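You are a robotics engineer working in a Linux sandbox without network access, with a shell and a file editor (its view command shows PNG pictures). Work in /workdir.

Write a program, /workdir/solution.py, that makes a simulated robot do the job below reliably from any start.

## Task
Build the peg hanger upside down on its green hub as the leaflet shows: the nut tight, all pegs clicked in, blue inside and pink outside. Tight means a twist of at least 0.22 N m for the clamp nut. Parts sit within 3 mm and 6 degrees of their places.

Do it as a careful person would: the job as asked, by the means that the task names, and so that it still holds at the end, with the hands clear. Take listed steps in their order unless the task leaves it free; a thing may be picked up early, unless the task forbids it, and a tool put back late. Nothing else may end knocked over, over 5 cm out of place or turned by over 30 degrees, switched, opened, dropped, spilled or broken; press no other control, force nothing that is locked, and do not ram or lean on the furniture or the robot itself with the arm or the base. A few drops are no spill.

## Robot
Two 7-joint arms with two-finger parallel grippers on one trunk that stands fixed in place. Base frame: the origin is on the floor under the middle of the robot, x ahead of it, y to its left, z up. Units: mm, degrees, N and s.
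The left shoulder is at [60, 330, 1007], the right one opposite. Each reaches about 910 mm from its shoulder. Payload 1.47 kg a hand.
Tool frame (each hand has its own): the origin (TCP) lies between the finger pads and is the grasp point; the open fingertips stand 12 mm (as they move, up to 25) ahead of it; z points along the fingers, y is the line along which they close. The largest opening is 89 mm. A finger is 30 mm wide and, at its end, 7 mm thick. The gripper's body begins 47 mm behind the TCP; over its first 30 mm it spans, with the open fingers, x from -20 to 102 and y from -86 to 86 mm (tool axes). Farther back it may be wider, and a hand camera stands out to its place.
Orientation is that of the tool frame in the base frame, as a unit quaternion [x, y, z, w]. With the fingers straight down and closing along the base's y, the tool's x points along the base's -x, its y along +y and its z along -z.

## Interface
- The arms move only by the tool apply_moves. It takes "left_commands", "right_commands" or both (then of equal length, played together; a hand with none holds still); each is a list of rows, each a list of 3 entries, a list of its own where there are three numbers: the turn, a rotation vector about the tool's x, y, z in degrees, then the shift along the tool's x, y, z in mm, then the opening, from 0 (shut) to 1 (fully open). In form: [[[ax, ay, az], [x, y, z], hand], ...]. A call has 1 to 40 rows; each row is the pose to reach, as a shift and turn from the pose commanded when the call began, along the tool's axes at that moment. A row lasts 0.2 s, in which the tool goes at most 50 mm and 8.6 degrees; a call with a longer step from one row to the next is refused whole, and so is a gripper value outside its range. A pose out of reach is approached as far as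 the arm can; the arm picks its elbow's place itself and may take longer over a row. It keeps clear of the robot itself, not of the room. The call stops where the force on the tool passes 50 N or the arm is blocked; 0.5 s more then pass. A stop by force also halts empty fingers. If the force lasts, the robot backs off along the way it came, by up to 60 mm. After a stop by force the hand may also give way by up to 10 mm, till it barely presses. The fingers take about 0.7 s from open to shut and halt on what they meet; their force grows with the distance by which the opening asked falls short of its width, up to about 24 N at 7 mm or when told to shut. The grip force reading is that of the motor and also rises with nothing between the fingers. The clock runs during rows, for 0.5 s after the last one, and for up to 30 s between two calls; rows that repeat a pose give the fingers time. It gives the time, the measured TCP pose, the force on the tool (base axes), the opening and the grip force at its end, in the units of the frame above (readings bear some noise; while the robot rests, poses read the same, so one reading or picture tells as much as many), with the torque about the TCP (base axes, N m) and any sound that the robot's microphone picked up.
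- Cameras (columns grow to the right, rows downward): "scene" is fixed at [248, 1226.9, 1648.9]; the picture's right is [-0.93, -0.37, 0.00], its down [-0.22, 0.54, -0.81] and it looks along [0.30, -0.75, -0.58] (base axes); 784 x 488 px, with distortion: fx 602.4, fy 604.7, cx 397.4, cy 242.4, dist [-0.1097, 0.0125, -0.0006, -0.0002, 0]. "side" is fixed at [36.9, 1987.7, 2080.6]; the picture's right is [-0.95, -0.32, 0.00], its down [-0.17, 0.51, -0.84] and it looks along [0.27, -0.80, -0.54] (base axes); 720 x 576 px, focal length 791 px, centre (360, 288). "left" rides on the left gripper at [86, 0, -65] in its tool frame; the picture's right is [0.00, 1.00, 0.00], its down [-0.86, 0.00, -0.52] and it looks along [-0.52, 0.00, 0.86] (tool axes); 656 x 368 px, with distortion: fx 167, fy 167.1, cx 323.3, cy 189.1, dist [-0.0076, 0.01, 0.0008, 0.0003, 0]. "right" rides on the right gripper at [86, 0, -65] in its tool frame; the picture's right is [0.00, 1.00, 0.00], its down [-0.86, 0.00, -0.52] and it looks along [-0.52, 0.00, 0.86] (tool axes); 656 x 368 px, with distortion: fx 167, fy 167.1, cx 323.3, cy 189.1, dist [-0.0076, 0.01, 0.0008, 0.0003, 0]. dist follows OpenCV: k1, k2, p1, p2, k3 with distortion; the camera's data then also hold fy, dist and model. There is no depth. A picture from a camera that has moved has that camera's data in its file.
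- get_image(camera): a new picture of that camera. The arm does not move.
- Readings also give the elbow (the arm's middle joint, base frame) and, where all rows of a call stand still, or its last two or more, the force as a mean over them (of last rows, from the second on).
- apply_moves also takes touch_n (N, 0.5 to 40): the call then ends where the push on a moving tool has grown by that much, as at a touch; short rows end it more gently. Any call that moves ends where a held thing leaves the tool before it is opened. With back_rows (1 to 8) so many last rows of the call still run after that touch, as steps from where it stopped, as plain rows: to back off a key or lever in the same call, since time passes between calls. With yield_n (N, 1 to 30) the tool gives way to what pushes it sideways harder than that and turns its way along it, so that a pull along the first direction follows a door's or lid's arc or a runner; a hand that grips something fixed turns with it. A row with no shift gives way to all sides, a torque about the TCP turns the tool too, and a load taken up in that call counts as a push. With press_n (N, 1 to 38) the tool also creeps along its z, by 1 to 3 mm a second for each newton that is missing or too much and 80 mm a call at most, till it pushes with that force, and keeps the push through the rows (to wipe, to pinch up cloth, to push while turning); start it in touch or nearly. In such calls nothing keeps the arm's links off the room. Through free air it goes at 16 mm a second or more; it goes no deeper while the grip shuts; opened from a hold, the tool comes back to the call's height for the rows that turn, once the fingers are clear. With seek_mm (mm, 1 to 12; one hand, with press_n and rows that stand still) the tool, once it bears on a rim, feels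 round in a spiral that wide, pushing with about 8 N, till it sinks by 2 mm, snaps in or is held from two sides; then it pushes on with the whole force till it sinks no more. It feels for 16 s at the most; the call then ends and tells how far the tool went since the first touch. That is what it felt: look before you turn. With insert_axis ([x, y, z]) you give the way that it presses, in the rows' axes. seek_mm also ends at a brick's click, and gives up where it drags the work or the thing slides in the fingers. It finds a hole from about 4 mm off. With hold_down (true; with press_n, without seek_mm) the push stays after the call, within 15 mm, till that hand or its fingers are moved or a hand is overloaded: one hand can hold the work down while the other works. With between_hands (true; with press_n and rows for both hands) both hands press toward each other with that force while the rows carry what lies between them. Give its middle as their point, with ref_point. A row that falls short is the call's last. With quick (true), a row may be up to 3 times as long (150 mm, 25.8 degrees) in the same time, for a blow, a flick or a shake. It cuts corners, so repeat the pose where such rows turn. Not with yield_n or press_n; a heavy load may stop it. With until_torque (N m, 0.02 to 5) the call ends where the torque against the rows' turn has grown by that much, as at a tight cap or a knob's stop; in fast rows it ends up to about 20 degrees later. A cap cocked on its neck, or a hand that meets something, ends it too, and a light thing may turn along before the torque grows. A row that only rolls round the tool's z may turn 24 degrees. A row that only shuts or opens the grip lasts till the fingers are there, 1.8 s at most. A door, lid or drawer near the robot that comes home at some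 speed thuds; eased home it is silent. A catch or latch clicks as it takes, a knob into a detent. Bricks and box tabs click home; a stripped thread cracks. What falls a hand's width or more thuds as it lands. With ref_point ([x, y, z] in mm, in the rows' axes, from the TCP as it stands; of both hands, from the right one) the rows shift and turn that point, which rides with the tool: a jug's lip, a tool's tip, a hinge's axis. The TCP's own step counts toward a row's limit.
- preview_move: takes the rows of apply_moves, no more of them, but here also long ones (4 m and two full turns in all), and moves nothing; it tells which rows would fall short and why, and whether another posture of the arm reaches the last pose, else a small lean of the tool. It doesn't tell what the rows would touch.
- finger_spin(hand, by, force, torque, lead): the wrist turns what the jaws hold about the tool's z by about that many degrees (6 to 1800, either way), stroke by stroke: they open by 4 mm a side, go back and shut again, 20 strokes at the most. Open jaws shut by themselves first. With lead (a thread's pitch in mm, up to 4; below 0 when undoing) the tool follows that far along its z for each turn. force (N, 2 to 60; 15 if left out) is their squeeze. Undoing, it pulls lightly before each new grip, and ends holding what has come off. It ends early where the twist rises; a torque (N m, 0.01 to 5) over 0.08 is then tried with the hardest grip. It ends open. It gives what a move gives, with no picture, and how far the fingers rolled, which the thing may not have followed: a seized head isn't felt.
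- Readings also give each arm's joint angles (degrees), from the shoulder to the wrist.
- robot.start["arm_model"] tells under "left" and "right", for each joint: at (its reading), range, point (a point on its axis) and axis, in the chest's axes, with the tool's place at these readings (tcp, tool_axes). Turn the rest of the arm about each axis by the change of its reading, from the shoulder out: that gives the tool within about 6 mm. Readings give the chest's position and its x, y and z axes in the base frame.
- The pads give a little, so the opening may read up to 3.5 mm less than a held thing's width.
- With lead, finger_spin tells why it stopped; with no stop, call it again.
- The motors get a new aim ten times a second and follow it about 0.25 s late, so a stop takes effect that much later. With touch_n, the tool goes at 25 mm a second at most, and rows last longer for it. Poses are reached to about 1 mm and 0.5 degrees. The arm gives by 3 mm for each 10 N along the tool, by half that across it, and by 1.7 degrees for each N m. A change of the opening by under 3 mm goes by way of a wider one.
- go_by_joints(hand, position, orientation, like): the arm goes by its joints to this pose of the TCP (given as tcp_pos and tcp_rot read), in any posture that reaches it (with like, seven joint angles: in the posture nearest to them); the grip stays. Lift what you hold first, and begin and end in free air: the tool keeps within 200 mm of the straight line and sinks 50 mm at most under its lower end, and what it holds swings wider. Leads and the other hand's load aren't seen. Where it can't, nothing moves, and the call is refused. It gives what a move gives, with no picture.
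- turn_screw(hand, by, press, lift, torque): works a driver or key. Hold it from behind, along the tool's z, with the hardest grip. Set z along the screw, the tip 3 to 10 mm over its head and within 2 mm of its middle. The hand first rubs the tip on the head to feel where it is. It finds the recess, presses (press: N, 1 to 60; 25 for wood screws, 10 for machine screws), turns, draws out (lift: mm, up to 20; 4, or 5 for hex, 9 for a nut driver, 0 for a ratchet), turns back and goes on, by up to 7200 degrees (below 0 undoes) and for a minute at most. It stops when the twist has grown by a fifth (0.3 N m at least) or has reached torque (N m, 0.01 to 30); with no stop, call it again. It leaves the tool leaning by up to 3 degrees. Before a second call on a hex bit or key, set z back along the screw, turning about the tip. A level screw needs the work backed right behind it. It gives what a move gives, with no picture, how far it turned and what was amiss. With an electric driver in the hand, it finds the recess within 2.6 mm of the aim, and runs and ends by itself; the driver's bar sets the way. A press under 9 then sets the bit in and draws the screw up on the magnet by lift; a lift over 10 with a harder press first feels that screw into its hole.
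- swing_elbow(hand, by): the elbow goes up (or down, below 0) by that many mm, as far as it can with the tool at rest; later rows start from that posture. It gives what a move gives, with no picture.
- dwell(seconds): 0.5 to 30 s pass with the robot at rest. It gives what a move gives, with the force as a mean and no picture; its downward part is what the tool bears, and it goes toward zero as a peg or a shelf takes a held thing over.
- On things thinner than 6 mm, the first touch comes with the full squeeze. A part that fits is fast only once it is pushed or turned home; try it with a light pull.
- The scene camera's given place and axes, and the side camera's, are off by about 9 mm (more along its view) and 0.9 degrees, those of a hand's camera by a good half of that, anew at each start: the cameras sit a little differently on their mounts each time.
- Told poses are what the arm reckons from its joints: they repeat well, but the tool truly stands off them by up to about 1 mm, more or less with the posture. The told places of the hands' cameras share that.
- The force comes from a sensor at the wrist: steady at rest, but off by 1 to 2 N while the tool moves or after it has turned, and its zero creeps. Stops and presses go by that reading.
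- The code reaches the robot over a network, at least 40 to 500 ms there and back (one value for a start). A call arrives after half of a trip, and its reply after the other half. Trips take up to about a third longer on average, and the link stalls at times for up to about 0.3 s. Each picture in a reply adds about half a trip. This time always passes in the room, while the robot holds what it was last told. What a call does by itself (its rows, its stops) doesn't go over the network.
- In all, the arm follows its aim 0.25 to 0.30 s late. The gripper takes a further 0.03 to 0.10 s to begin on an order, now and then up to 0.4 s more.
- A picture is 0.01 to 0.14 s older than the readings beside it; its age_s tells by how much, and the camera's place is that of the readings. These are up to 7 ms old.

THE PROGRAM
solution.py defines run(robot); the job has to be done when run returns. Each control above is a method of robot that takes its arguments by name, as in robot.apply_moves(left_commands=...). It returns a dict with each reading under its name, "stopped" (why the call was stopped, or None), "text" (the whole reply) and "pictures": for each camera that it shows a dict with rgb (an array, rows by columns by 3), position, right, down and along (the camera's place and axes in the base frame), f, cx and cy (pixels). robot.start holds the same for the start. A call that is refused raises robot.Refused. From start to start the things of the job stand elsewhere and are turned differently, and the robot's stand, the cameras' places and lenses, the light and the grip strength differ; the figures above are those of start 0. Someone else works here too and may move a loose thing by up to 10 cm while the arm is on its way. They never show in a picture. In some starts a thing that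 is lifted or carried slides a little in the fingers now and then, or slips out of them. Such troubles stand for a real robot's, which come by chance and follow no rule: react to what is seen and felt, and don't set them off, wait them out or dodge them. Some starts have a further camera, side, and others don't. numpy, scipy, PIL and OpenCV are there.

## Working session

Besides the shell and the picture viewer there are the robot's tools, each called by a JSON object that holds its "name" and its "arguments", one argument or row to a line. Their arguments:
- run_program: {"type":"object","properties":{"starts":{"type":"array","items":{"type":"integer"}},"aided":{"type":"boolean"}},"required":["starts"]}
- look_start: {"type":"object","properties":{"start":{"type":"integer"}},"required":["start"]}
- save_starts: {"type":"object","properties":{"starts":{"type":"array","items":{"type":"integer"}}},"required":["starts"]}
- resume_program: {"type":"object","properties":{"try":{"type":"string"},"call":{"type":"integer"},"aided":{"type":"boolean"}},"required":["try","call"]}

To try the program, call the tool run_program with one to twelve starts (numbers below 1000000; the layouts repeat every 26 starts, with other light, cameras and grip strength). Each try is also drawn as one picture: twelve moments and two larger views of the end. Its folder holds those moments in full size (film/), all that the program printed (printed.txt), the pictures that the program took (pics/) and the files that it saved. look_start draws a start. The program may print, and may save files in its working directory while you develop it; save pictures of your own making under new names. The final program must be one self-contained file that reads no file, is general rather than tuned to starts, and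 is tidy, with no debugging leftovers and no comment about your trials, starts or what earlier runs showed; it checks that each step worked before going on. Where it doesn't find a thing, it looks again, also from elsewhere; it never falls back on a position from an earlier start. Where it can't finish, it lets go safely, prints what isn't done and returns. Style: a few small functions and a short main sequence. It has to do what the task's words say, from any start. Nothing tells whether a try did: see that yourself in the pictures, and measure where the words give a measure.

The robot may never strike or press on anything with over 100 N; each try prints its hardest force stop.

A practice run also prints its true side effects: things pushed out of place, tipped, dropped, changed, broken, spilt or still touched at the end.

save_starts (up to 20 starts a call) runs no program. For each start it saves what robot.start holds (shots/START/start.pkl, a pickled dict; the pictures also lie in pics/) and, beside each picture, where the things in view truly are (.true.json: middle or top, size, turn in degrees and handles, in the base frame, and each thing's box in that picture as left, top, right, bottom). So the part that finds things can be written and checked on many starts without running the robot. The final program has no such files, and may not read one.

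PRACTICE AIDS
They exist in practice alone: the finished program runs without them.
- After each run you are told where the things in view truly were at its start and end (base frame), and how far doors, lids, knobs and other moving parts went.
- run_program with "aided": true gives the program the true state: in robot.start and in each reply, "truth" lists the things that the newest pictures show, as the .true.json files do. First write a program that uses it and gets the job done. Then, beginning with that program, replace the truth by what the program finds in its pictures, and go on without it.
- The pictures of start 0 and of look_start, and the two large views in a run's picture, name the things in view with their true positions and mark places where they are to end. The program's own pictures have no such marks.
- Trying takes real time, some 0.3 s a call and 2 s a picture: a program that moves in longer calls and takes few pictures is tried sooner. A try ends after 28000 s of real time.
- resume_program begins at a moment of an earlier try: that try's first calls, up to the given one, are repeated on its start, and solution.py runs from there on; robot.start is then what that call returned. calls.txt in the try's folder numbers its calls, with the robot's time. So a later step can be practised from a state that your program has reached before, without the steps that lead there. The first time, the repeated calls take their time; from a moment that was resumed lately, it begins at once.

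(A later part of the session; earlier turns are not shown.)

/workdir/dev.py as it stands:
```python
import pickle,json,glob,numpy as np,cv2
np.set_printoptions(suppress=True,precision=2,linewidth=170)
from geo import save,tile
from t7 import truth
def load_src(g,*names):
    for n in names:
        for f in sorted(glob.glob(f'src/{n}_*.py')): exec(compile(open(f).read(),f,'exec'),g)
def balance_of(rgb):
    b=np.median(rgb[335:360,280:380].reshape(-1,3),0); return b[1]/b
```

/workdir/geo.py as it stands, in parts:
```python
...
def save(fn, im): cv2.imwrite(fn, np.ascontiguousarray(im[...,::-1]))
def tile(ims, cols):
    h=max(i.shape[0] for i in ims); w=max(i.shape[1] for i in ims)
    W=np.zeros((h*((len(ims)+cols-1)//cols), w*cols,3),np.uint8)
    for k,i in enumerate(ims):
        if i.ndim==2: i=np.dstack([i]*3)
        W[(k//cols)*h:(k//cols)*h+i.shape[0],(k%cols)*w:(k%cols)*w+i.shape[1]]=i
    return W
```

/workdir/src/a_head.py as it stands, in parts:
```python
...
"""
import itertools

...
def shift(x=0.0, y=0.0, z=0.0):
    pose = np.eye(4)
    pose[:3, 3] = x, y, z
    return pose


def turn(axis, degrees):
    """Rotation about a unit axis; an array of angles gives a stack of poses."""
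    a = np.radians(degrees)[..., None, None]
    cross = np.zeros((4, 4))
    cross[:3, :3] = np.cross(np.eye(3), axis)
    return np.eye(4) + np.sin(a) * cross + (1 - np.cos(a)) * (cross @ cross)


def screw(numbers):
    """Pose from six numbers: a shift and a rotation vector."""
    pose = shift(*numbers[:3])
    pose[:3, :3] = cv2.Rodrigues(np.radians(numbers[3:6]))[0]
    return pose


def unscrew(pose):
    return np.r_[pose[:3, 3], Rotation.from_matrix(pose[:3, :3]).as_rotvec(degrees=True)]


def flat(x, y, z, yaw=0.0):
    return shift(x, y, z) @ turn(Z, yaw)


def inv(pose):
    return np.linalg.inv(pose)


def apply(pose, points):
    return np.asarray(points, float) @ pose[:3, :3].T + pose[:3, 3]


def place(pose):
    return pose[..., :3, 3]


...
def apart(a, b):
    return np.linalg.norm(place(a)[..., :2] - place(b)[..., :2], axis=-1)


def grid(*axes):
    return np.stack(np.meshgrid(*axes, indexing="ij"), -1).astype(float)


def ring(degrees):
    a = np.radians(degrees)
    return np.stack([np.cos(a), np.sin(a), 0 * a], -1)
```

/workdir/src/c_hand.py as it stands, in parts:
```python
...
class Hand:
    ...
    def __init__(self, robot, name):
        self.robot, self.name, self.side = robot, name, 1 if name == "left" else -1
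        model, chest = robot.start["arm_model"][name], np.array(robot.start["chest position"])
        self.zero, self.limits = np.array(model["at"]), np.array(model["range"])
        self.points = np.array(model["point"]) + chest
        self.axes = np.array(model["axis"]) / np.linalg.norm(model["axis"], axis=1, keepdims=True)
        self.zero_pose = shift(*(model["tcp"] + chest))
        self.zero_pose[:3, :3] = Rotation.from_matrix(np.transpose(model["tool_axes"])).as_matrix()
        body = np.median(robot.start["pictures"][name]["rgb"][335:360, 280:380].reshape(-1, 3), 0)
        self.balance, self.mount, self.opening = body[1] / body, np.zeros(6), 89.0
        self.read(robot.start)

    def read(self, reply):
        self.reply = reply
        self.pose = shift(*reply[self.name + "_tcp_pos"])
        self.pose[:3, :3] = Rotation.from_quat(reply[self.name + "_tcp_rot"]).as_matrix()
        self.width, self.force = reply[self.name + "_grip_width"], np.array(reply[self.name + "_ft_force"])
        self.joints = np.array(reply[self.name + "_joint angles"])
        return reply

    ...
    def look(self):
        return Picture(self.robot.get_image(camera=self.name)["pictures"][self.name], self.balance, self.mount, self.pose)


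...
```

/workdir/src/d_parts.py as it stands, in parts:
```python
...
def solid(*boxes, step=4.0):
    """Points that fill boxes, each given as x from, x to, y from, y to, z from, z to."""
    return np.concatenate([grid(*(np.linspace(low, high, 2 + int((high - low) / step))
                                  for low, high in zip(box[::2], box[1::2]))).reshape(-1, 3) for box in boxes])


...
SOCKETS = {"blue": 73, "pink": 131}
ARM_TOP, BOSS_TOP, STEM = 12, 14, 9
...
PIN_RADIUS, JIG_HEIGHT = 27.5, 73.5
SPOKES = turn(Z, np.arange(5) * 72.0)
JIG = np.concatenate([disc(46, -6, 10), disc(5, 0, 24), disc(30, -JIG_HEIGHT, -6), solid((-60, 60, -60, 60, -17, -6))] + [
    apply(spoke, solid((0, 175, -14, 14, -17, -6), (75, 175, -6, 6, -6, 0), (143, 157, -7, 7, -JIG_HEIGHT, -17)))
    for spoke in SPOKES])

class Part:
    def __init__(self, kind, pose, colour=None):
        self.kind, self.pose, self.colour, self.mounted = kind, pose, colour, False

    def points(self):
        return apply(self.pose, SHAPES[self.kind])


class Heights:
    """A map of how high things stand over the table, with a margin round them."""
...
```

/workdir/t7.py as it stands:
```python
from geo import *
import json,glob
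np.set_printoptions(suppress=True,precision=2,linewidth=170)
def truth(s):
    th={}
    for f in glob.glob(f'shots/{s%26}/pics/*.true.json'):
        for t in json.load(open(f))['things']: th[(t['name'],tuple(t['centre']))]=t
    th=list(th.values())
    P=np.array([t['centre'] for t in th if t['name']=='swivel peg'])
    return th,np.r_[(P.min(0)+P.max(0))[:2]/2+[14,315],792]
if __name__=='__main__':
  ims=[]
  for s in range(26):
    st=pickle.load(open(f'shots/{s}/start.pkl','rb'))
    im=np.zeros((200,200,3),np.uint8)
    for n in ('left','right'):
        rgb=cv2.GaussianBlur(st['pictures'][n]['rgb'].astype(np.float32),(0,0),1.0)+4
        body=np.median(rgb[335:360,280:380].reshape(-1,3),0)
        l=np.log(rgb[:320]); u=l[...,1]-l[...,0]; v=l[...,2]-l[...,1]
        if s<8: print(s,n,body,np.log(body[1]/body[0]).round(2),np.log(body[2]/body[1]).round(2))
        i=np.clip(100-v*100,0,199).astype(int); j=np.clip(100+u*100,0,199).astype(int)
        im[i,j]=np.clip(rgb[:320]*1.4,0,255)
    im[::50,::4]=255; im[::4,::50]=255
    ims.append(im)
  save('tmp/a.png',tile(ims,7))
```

View /workdir/tmp/a.png

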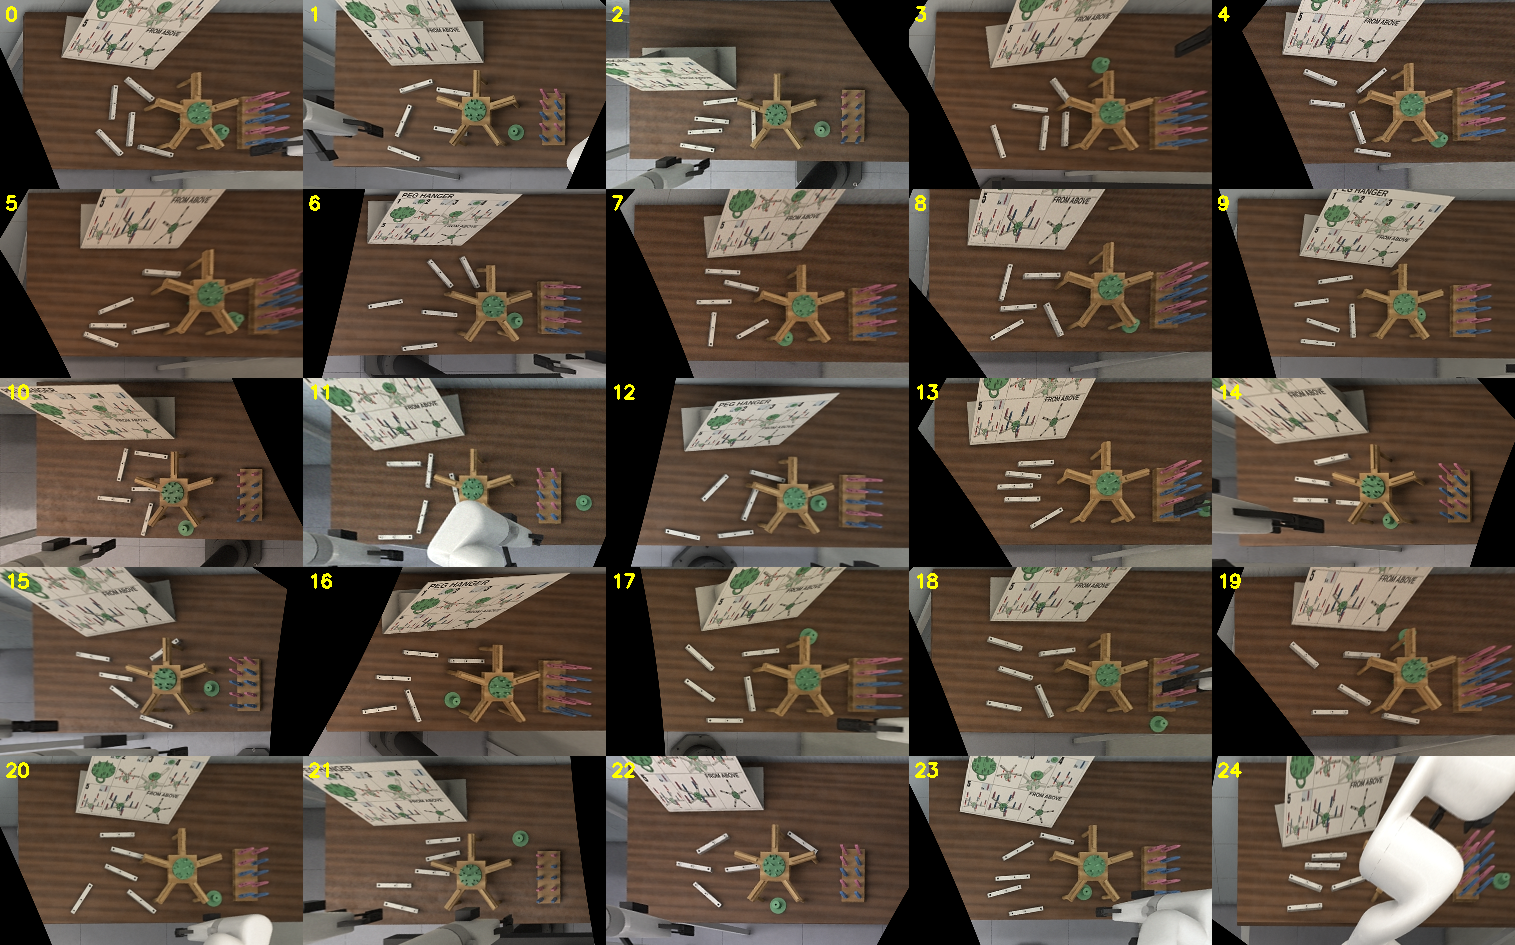

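```bash
cd /workdir && cp src/b_picture.py tmp/b_old.py && cat > src/b_picture.py <<'EOF'


# ---------------------------------------------------------------- pictures

TABLE_BROWN = np.array([79, 61, 48.5])
GRIPPER_ROW = 312
CONTRAST = {"green": (-1, 1, 0), "wood": (0.8, 0.8, -1), "white": (0, 0, 1), "blue": (-1, 0, 1), "pink": (0.6, -1.2, 0.9)}


class Picture:
    """A white-balanced picture of a hand's camera; black stands for what it doesn't show."""

    def __init__(self, data, hand):
        axes = np.array([data["right"], data["down"], data["along"]], float).T
        self.told = shift(*data["position"])
        self.told[:3, :3] = Rotation.from_matrix(axes).as_matrix()
        self.hand, self.pose = hand, self.told @ screw(hand.mount)
        self.focal = np.array([data["f"], data.get("fy", data["f"])])
        self.centre = np.array([data["cx"], data["cy"]])
        self.lens = np.array(data.get("dist", np.zeros(5)), float)
        self.rgb = (data["rgb"][:GRIPPER_ROW] * hand.balance).astype(np.float32)

    def project(self, points):
        local = (points - place(self.pose)) @ self.pose[:3, :3]
        depth = np.maximum(local[..., 2], 1e-3)
        x, y = np.clip(local[..., 0] / depth, -3, 3), np.clip(local[..., 1] / depth, -3, 3)
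        k1, k2, p1, p2, k3 = self.lens
        r2 = np.minimum(x * x + y * y, 6)
        gain = 1 + r2 * (k1 + r2 * (k2 + r2 * k3))
        bent = [x * gain + 2 * p1 * x * y + p2 * (r2 + 2 * x * x),
                y * gain + 2 * p2 * x * y + p1 * (r2 + 2 * y * y)]
        return np.stack(bent, -1) * self.focal + self.centre

    def colours(self, pixels):
        rows = pixels.reshape(-1, pixels.shape[-2], 2).astype(np.float32)
        found = [cv2.remap(self.rgb, part, None, cv2.INTER_CUBIC) for part in np.array_split(rows, len(rows) // 30000 + 1)]
        return np.maximum(np.concatenate(found), 0).reshape(pixels.shape[:-1] + (3,))

    def sample(self, points):
        return self.colours(self.project(points))

    def without(self, points):
        """A copy that is black where these points stand in the way."""
        other, mask = copy.copy(self), np.zeros(self.rgb.shape[:2], np.uint8)
        pixels = self.project(points).round().astype(int)
        seen = ((pixels >= 0) & (pixels < mask.shape[::-1])).all(1)
        sizes = np.clip(600 / np.linalg.norm(points - place(self.pose), axis=1), 2, 9).round()
        for size in np.unique(sizes[seen]):
            dots = np.zeros_like(mask)
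            dots[tuple(pixels[seen & (sizes == size)].T[::-1])] = 1
            mask |= cv2.dilate(dots, round_kernel(size))
        other.rgb = self.rgb * (1 - mask[..., None])
        return other


def round_kernel(radius):
    return cv2.getStructuringElement(cv2.MORPH_ELLIPSE, (2 * int(radius) + 1,) * 2)


def ramp(value, low, high):
    return np.clip((value - low) / (high - low), 0, 1)


def share(colour, rgb):
    """How well, from 0 to 1, each pixel fits a named colour."""
    red, green, blue = np.moveaxis(np.log(rgb + 6), -1, 0)
    u, v, light = green - red, blue - green, rgb.max(-1)
    if colour == "green":
        return ramp(u, 0.1, 0.25) * ramp(v, -0.08, -0.18) * ramp(light, 25, 40)
    if colour == "blue":
        return ramp(u, 0.12, 0.3) * ramp(v, 0.08, 0.2) * ramp(light, 20, 35)
    if colour == "pink":
        return ramp(u, -0.25, -0.4) * ramp(v, -0.06, 0.06) * ramp(light, 30, 50)
    if colour == "wood":
        return ramp(u, -0.05, -0.15) * ramp(v, -0.22, -0.32) * ramp(rgb[..., 1], 66, 82)
    if colour == "table":
        return ramp(u, -0.06, -0.16) * ramp(v, -0.02, -0.1) * ramp(rgb[..., 1], 105, 85)
    return ramp(rgb.min(-1), 60, 88) * ramp(np.hypot(u, v + 0.04), 0.22, 0.13)


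def find_edges(picture, pose, piece, reach):
    """Looks within reach mm of a convex piece's outline for the places where its colour ends.

    Gives the outline's points in the piece's frame, the pixels of the edges, the outline's normals
    in the picture, and which of the points have an edge.
    """
    corners, colour, is_hole = piece
    pixels = picture.project(apply(pose, corners))
    hull = cv2.convexHull(pixels.astype(np.float32), returnPoints=False)[:, 0]
    hull = np.r_[hull, hull[0]]
    sides = np.diff(pixels[hull], axis=0)
    run = np.r_[0, np.cumsum(np.linalg.norm(sides, axis=1) + 1e-6)]
    count = int(np.clip(run[-1] / 3, 16, 90))
    at = (np.arange(count) + 0.5) * run[-1] / count
    points = np.stack([np.interp(at, run, values) for values in corners[hull].T], 1)
    out = (sides / np.diff(run)[:, None])[np.searchsorted(run, at) - 1, ::-1] * [1, -1] * (-1 if is_hole else 1)
    pixels = picture.project(apply(pose, points))
    span = np.clip(reach * picture.focal[0] / np.linalg.norm(apply(pose, points) - place(picture.pose), axis=1), 1.2, 14)
    steps = np.arange(-span.max() - 3, span.max() + 3, 0.25)
    rgb = picture.colours(pixels[:, None] + out[:, None] * steps[:, None])
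    drop = -ndimage.gaussian_filter1d(rgb @ CONTRAST[colour], 3, order=1) * 4
    rows, best = np.arange(count), np.where(abs(steps) <= span[:, None], drop, -1e9).argmax(1)
    before, peak, after = (drop[rows, best + k] for k in (-1, 0, 1))
    offset = steps[best] + 0.125 * (before - after) / np.minimum(before - 2 * peak + after, -1e-6)
    inside, outside = rgb[rows, best - 9], rgb[rows, best + 9]
    good = (peak > 4) & (peak >= np.maximum(before, after)) & (share(colour, inside) > 0.4) & (outside.max(1) > 0.5)
    if colour != "white" and not is_hole:
        good &= (share(colour, outside) < 0.6) & (np.ptp(outside, axis=1) > 0.12 * outside.max(1))
    return points, pixels + out * offset[:, None], out, good


def fit(model, spread, reaches):
    """Fits numbers, each expected within its spread of zero, to edges.

    model(numbers) yields (picture, pose, piece). Gives the numbers and, for each piece, the share
    of its outline that lies on an edge in the end.
    """
    def misses(trial):
        return [((picture.project(apply(pose, points[good])) - pixels[good]) * out[good]).sum(1)
                for (picture, pose, _), (points, pixels, out, good) in zip(model(trial), found)]

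    spread = np.array(spread, float)
    numbers = 0 * spread
    for reach in reaches:
        found = [find_edges(*outline, reach) for outline in model(numbers)]
        numbers = numbers + spread * least_squares(
            lambda step: np.concatenate(misses(numbers + spread * step) + [0.5 * (numbers / spread + step)]),
            0 * spread, loss="soft_l1" if reach > 2 else "cauchy", f_scale=0.4, max_nfev=25).x
    return numbers, np.array([(abs(miss) < 0.8).sum() / len(edges[0]) for miss, edges in zip(misses(numbers), found)])
EOF
sed -i 's/^import itertools/import copy\nimport itertools/' src/a_head.py
python - <<'EOF'
s=open('/workdir/src/c_hand.py').read()
s=s.replace('''        body = np.median(robot.start["pictures"][name]["rgb"][335:360, 280:380].reshape(-1, 3), 0)
        self.balance, self.mount, self.opening = body[1] / body, np.zeros(6), 89.0
''','''        self.balance, self.mount, self.opening = None, np.zeros(6), 89.0
''')
s=s.replace('''        return Picture(self.robot.get_image(camera=self.name)["pictures"][self.name], self.balance, self.mount, self.pose)
''','''        """A new picture; the first one, which shows mostly table, sets the white balance."""
        data = self.robot.get_image(camera=self.name)["pictures"][self.name]
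        if self.balance is None:
            rgb = data["rgb"].reshape(-1, 3)
            self.balance = TABLE_BROWN / np.median(rgb[rgb[:, 0] > 1.3 * rgb[:, 2] + 3], 0)
        return Picture(data, self)
''')
open('/workdir/src/c_hand.py','w').write(s)
s=open('/workdir/src/d_parts.py').read()
s=s.replace('''

class Part:''','''

def block(*box):
    return grid(box[:2], box[2:4], box[4:]).reshape(-1, 3)


def circles(radius, *heights, x=0.0):
    return np.concatenate([radius * ring(np.arange(0, 360, 6)) + [x, 0, z] for z in heights])


# Convex pieces whose outlines show in a picture: their corners, their colour, and whether they are holes.
PIECES = {"hub": [(circles(46, -4.3, 0), "green", False)] +
                 [(apply(spoke, block(80, 175, -14, 14, -17, -6.3)), "wood", False) for spoke in SPOKES],
          "arm": [(block(-10, 143, -9, 9, ARM_TOP, ARM_TOP), "white", False), (circles(4.35, ARM_TOP), "white", True)] +
                 [(circles(3.2, BOSS_TOP, x=x), "white", True) for x in SOCKETS.values()],
          "nut": [(circles(36, 0, 4), "green", False), (circles(3.5, 22), "green", True)]}
PIECES.update({colour: [(np.r_[block(-9, 9, -6, 6, 21, 21), block(-6, 6, -6, 6, 61, 61), block(-4, 4, -6, 6, 81, 81)], colour, False),
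                        (circles(7.5, 9, 12), colour, False), (circles(2.8, 0, 9), colour, False)] for colour in SOCKETS})


class Part:''')
open('/workdir/src/d_parts.py','w').write(s)
EOF
cat > src/e_see.py <<'EOF'


# ---------------------------------------------------------------- finding things

def plane(middle, half, z, cell=2.0):
    """A level grid of points round a middle, half mm to each side."""
    half = np.broadcast_to(half, 2)
    return grid(*(np.arange(m - h, m + h, cell) for m, h in zip(middle, half)), [z])[:, :, 0]


def from_above(pictures, points, colour):
    """At each point, from -1 where the pictures show the table there to 1 where they show the colour."""
    total, weights = 0, 1e-12
    for picture in pictures:
        rgb = picture.sample(points)
        hit, miss = share(colour, rgb), share("table", rgb)
        weight = 1 / ((points - place(picture.pose)) ** 2).sum(-1)
        total, weights = total + weight * (hit - miss), weights + weight * np.maximum(hit + miss, 0.3 * (rgb.max(-1) > 1))
    return (total / weights).astype(np.float32)


def peaks(scores, least, spacing):
    """The cells of a map's local maxima, the best first."""
    cells = np.argwhere((scores == ndimage.maximum_filter(scores, spacing)) & (scores > least))
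    return sorted(map(tuple, cells), key=lambda cell: -scores[cell])


def match(image, inside, around):
    return cv2.filter2D(image, -1, inside / inside.sum() - around / around.sum(), borderType=cv2.BORDER_CONSTANT)


def find_hub(pictures):
    """The hub roughly: a green disc in a wooden surround at the same place in all pictures."""
    radius, best = np.linalg.norm(plane((0, 0), 66, 0, 4), axis=-1), (0, None)
    for z in range(600, 950, 10):
        points = plane((600, 0), (350, 500), z, 4)
        rgb = np.array([picture.sample(points) for picture in pictures])
        image = (share("green", rgb) - share("wood", rgb)).mean(0).astype(np.float32)
        scores = match(image, radius < 44, (radius > 48) & (radius < 60))
        best = max(best, (scores.max(), tuple(points.reshape(-1, 3)[scores.argmax()])))
    if best[0] < 0.7:
        return None
    hubs = flat(*best[1]) @ turn(Z, np.arange(-36, 36.0))
    rails = np.concatenate([apply(spoke, solid((85, 165, -10, 10, -4, -4))) for spoke in SPOKES])
    return max(hubs, key=lambda hub: sum(share("wood", p.sample(apply(hub, rails))).sum() for p in pictures))


def calibrate(hand, pictures, hub):
    """Finds the hub and the camera's error on its mount together, from views of the hub all round."""
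    def model(numbers):
        for picture in pictures:
            picture.pose = picture.told @ screw(numbers[:6])
            yield from ((picture, hub @ flat(*numbers[6:]), piece) for piece in PIECES["hub"])

    numbers, met = fit(model, [6, 6, 6, 0.6, 0.6, 0.6, 10, 10, 10, 3], (12, 6, 3, 1.5))
    hand.mount = numbers[:6]
    return hub @ flat(*numbers[6:]), met.mean()


def find_tall(pictures, hub):
    """Points on top of big pale things beyond the hub, such as the leaflet, which leans back from its foot."""
    points = plane(place(hub)[:2] + [350, 0], (250, 800), hub[2, 3] - JIG_HEIGHT, 4)
    pale = (from_above(pictures, points, "white") > 0).astype(np.uint8)
    pale = cv2.morphologyEx(pale, cv2.MORPH_OPEN, round_kernel(4))
    pale = cv2.morphologyEx(pale, cv2.MORPH_CLOSE, round_kernel(16))
    points[..., 2] += np.minimum(15 + 2.2 * 4 * ndimage.distance_transform_edt(pale), 280)
    return points[pale > 0]


def measure(pictures, pose, kind, spread, reaches=(5, 2.5, 1.2)):
    """Fits a thing's pose to its outlines; spread holds how far off it may be along and about its own axes."""
    free = np.flatnonzero(spread)
    moved = lambda numbers: pose @ screw(numbers @ np.eye(6)[free])
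    numbers, met = fit(lambda numbers: ((picture, moved(numbers), piece) for picture in pictures for piece in PIECES[kind]),
                       np.array(spread)[free], reaches)
    return moved(numbers), met.reshape(len(pictures), -1).max(0)


def find_arms(pictures, points):
    image, offsets = from_above(pictures, points + ARM_TOP * Z, "white"), plane((1, 1), 91, 0)
    yaws, scores, found = np.arange(0, 180, 4), [], []
    for yaw in yaws:
        along, across, _ = np.moveaxis(abs(offsets @ turn(Z, yaw)[:3, :3]), -1, 0)
        scores.append(match(image, (along < 76) & (across < 8), (along < 88) & (across < 24) & ((along > 79) | (across > 16))))
    for cell in peaks(np.max(scores, 0), 1.15, 13):
        middle = flat(*points[cell], yaws[np.argmax([score[cell] for score in scores])])
        if all(abs(apply(inv(arm), place(middle))[1]) > 12 or apart(arm @ shift(66.5), middle) > 110 for arm in found):
            near = sorted(pictures, key=lambda picture: apart(picture.pose, middle))[:4]
            ways = [measure(near, middle @ turn(Z, way) @ shift(-66.5), "arm", (5, 3, 0, 0, 0, 3)) for way in (0, 180)]
            pose, met = max(ways, key=lambda way: way[1].sum())
            if met[0] > 0.3:
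                found.append(pose)
    return found


def find_nuts(pictures, points):
    radius = np.linalg.norm(plane((1, 1), 57, 0), axis=-1)
    scores = match(from_above(pictures, points + 4 * Z, "green"), radius < 35, (radius > 40) & (radius < 52))
    fits = [measure(pictures, shift(*points[cell]), "nut", (5, 5, 0, 0, 0, 0)) for cell in peaks(scores, 1.2, 35)]
    return [pose for pose, met in fits if met[0] > 0.3]
EOF
cat > off.py <<'EOF'
from dev import *
load_src(globals(),'a','b','c','d','e')
import time
def layout(s):
    th,h=truth(s); hub=flat(h[0]+.5,h[1],793.5); P=[]
    for t in th:
        c=t['centre']
        if t['name']=='hanger arm': P.append(Part('arm',flat(c[0],c[1],720,t['yaw'])@shift(-66.5)))
        if t['name']=='clamp nut': P.append(Part('nut',flat(c[0],c[1],720)))
        if t['name']=='swivel peg': P.append(Part('peg',flat(c[0],c[1],727)))
    return hub,P
class FH:
    def __init__(s,rgb):
        rgb=rgb.reshape(-1,3); s.balance=TABLE_BROWN/np.median(rgb[rgb[:,0]>1.3*rgb[:,2]+3],0); s.mount=np.zeros(6)
def logs(s):
    out={}
    for n in('left','right'):
        L=pickle.load(open(f'runs/005_start{s}/{n}_log.pkl','rb')); h=FH(L[0]['pic']['rgb'])
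        out[n]=(h,{t:[Picture(l['pic'],h) for l in L if l['tag']==t] for t in('survey','cal','rack','arms')})
    return out
def overlay(p,items,k=3,box=None,reach=1.2):
    im=cv2.resize(np.clip(p.rgb*1.2,0,255).astype(np.uint8),None,fx=k,fy=k,interpolation=cv2.INTER_CUBIC); U=[]
    for pose,kind in items:
        for pc in PIECES[kind]:
            pts,px,out,good=find_edges(p,pose,pc,reach); uv=p.project(apply(pose,pts)); U.append(uv)
            for a,b,o,g in zip(uv,px,out,good):
                c=(255,0,0) if not g else (255,255,0) if abs((a-b)@o)<.8 else (255,0,255)
                cv2.circle(im,tuple(np.round(((a+.5)*k-.5)*16).astype(int).tolist()),14,c,-1,cv2.LINE_AA,4)
    if box:
        c=(np.concatenate(U).mean(0)*k).astype(int); im=np.pad(im,((box,box),(box,box),(0,0))); c=np.clip(c,0,[im.shape[1]-2*box,im.shape[0]-2*box]); im=im[c[1]:c[1]+2*box,c[0]:c[0]+2*box]
    return im
EOF
cat > t18.py <<'EOF'
from off import *
ims=[];C={}
for s in(0,3,7,11,12,22):
    hub0,P=layout(s); D=logs(s); t=time.time()
    sv=D['left'][1]['survey']+D['right'][1]['survey']
    hub=find_hub(sv); print(s,'rough',unscrew(inv(hub0)@hub)[[0,1,2,5]],round(time.time()-t,1)); hubs=[]
    for n,(h,pp) in D.items():
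        t=time.time(); hb,q=calibrate(h,[pp['cal'][i] for i in(0,1,2,4,5,6,7)],hub); hubs.append(hb); C[s,n]=h.mount
        print('  ',n,h.mount,unscrew(inv(hub0)@hb)[[0,1,2,5]],round(q,2),round(time.time()-t,1))
        for v in pp.values():
            for p in v: p.pose=p.told@screw(h.mount)
    hub=hubs[0]@screw(unscrew(inv(hubs[0])@hubs[1])/2); C[s]=hub; t=time.time()
    tall=find_tall(sv,hub); pts=plane(place(hub)[:2]+[50,100],(330,720),hub[2,3]-JIG_HEIGHT)
    allp=[p.without(apply(hub,JIG)) for p in sv+D['left'][1]['cal'][:3]+D['right'][1]['cal'][:3]]
    A=find_arms(allp,pts); N=find_nuts(allp,pts)
    for kind,F in(('arm',A),('nut',N)):
        for f in F:
            q=min((p for p in P if p.kind==kind),key=lambda p:apart(p.pose@shift(66.5),f@shift(66.5)))
            print('     ',kind,unscrew(inv(q.pose)@f)[[0,1,5]].round(1),end='')
    print(round(time.time()-t,1))
    im=np.dstack([from_above(allp,pts+12*Z,'white')*.5+.5,from_above(allp,pts+4*Z,'green')*.5+.5,np.zeros(pts.shape[:2])])
    H=Heights(tall,720); im[...,2]=(H.map[H.cells(pts)]-720)/280; ims.append((im[::-1,::-1]*255).astype(np.uint8))
pickle.dump(C,open('tmp/cal2.pkl','wb'))
save('tmp/a.png',tile(ims,2))
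EOF
python t18.py
```

```text
0 rough [ -0.5   8.  -13.5  -1. ] 1.0
   left [ 7.19  2.05 -4.96  0.22  0.64 -0.46] [-0.26 -0.19 -1.    0.14] 0.58 1.2
   right [-3.45  0.86 -1.25 -0.14  0.11 -0.01] [ 0.03 -0.22 -0.13  0.27] 0.48 1.0
      arm [-0.5  0.2  0.4]      arm [ 1.7  0.2 -0. ]      arm [-0.6  0.3  0.5]      arm [0.8 0.5 0.3]      arm [-1.2  0.2  0.7]      nut [-0.4 -0.6  0. ]2.3
3 rough [-4.5 -6.  -3.5  1. ] 0.9
   left [-5.6   1.29  0.66  0.41 -0.08 -0.35] [-0.2   1.1  -0.32 -0.07] 0.56 1.1
   right [ 1.26  0.89  0.91 -0.07 -0.24  0.06] [ 0.19 -0.27  0.45  0.02] 0.54 1.1
      arm [-0.5  0.3  0.1]      arm [-0.8 -1.1  0.3]      arm [ 0.7 -0.  -0.1]      arm [-0.7  0.6 -0.1]      nut [-0.7  0.3  0. ]2.4
7 rough [-2.5 -4.   6.5  1. ] 0.9
   left [-4.87 -1.46  8.22  0.13  0.27  0.31] [ 0.65  0.46 -0.27 -0.1 ] 0.55 1.0
   right [ 1.24  0.41  2.11  0.46 -0.26 -0.28] [-0.04  0.01 -0.17 -0.21] 0.5 0.9
      arm [-0.3  0.2 -0.1]      arm [-1.1  0.3 -0. ]      arm [-0.7 -0.6  0.1]      arm [ 0.2  0.7 -0.6]      arm [ 0.7 -0.6  0.3]      nut [-0.8  0.2  0. ]2.3
11 rough [  1.5  -4.  -13.5   0. ] 1.0
   left [-0.75 -1.05 -3.99 -0.38  0.4  -0.39] [0.92 0.5  0.25 0.06] 0.55 1.1
   right [-5.27  1.01 -6.05 -0.29  0.05  0.07] [ 0.15  0.82 -0.11  0.17] 0.56 1.1
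      arm [ 0.5 -0.6  0.4]      arm [ 0.1  1.1 -0.7]      arm [-0.6  0.2 -0.4]      arm [-0.2 -0.4  0.1]      nut [ 0.4 -0.3  0. ]2.3
12 rough [ 3.5  6.  -3.5  0. ] 1.1
   left [-0.12  5.39 -6.43  0.12  0.68 -0.47] [0.89 0.64 0.16 0.03] 0.54 1.1
   right [ 2.43  2.11  9.82 -0.06 -0.08  0.08] [-0.46  0.23  0.02 -0.03] 0.53 1.4
      arm [-0.  -0.1  0.1]      arm [-0.5 -0.1  0.2]      arm [-0.4  0.9 -0.3]      arm [-0.2 -0.8  0.4]      nut [-0.8 -0.2  0. ]2.5
22 rough [-2.5 -2.  -3.5  0. ] 1.1
   left [ 3.69 -3.4   3.45  0.41 -0.14 -0.4 ] [-0.09  0.38  0.44  0.19] 0.58 1.2
   right [-0.89  0.94 -4.71  0.04  0.01  0.16] [ 0.73 -0.5  -0.37 -0.07] 0.56 1.1
      arm [ 0.7  0.7 -0.1]      arm [-0.   1.  -0.7]      arm [-1.8 -1.6  0.6]      arm [0.8 0.9 0.5]      arm [-0.8 -0.3  0.5]      nut [-0.2 -0.8  0. ]2.5
```

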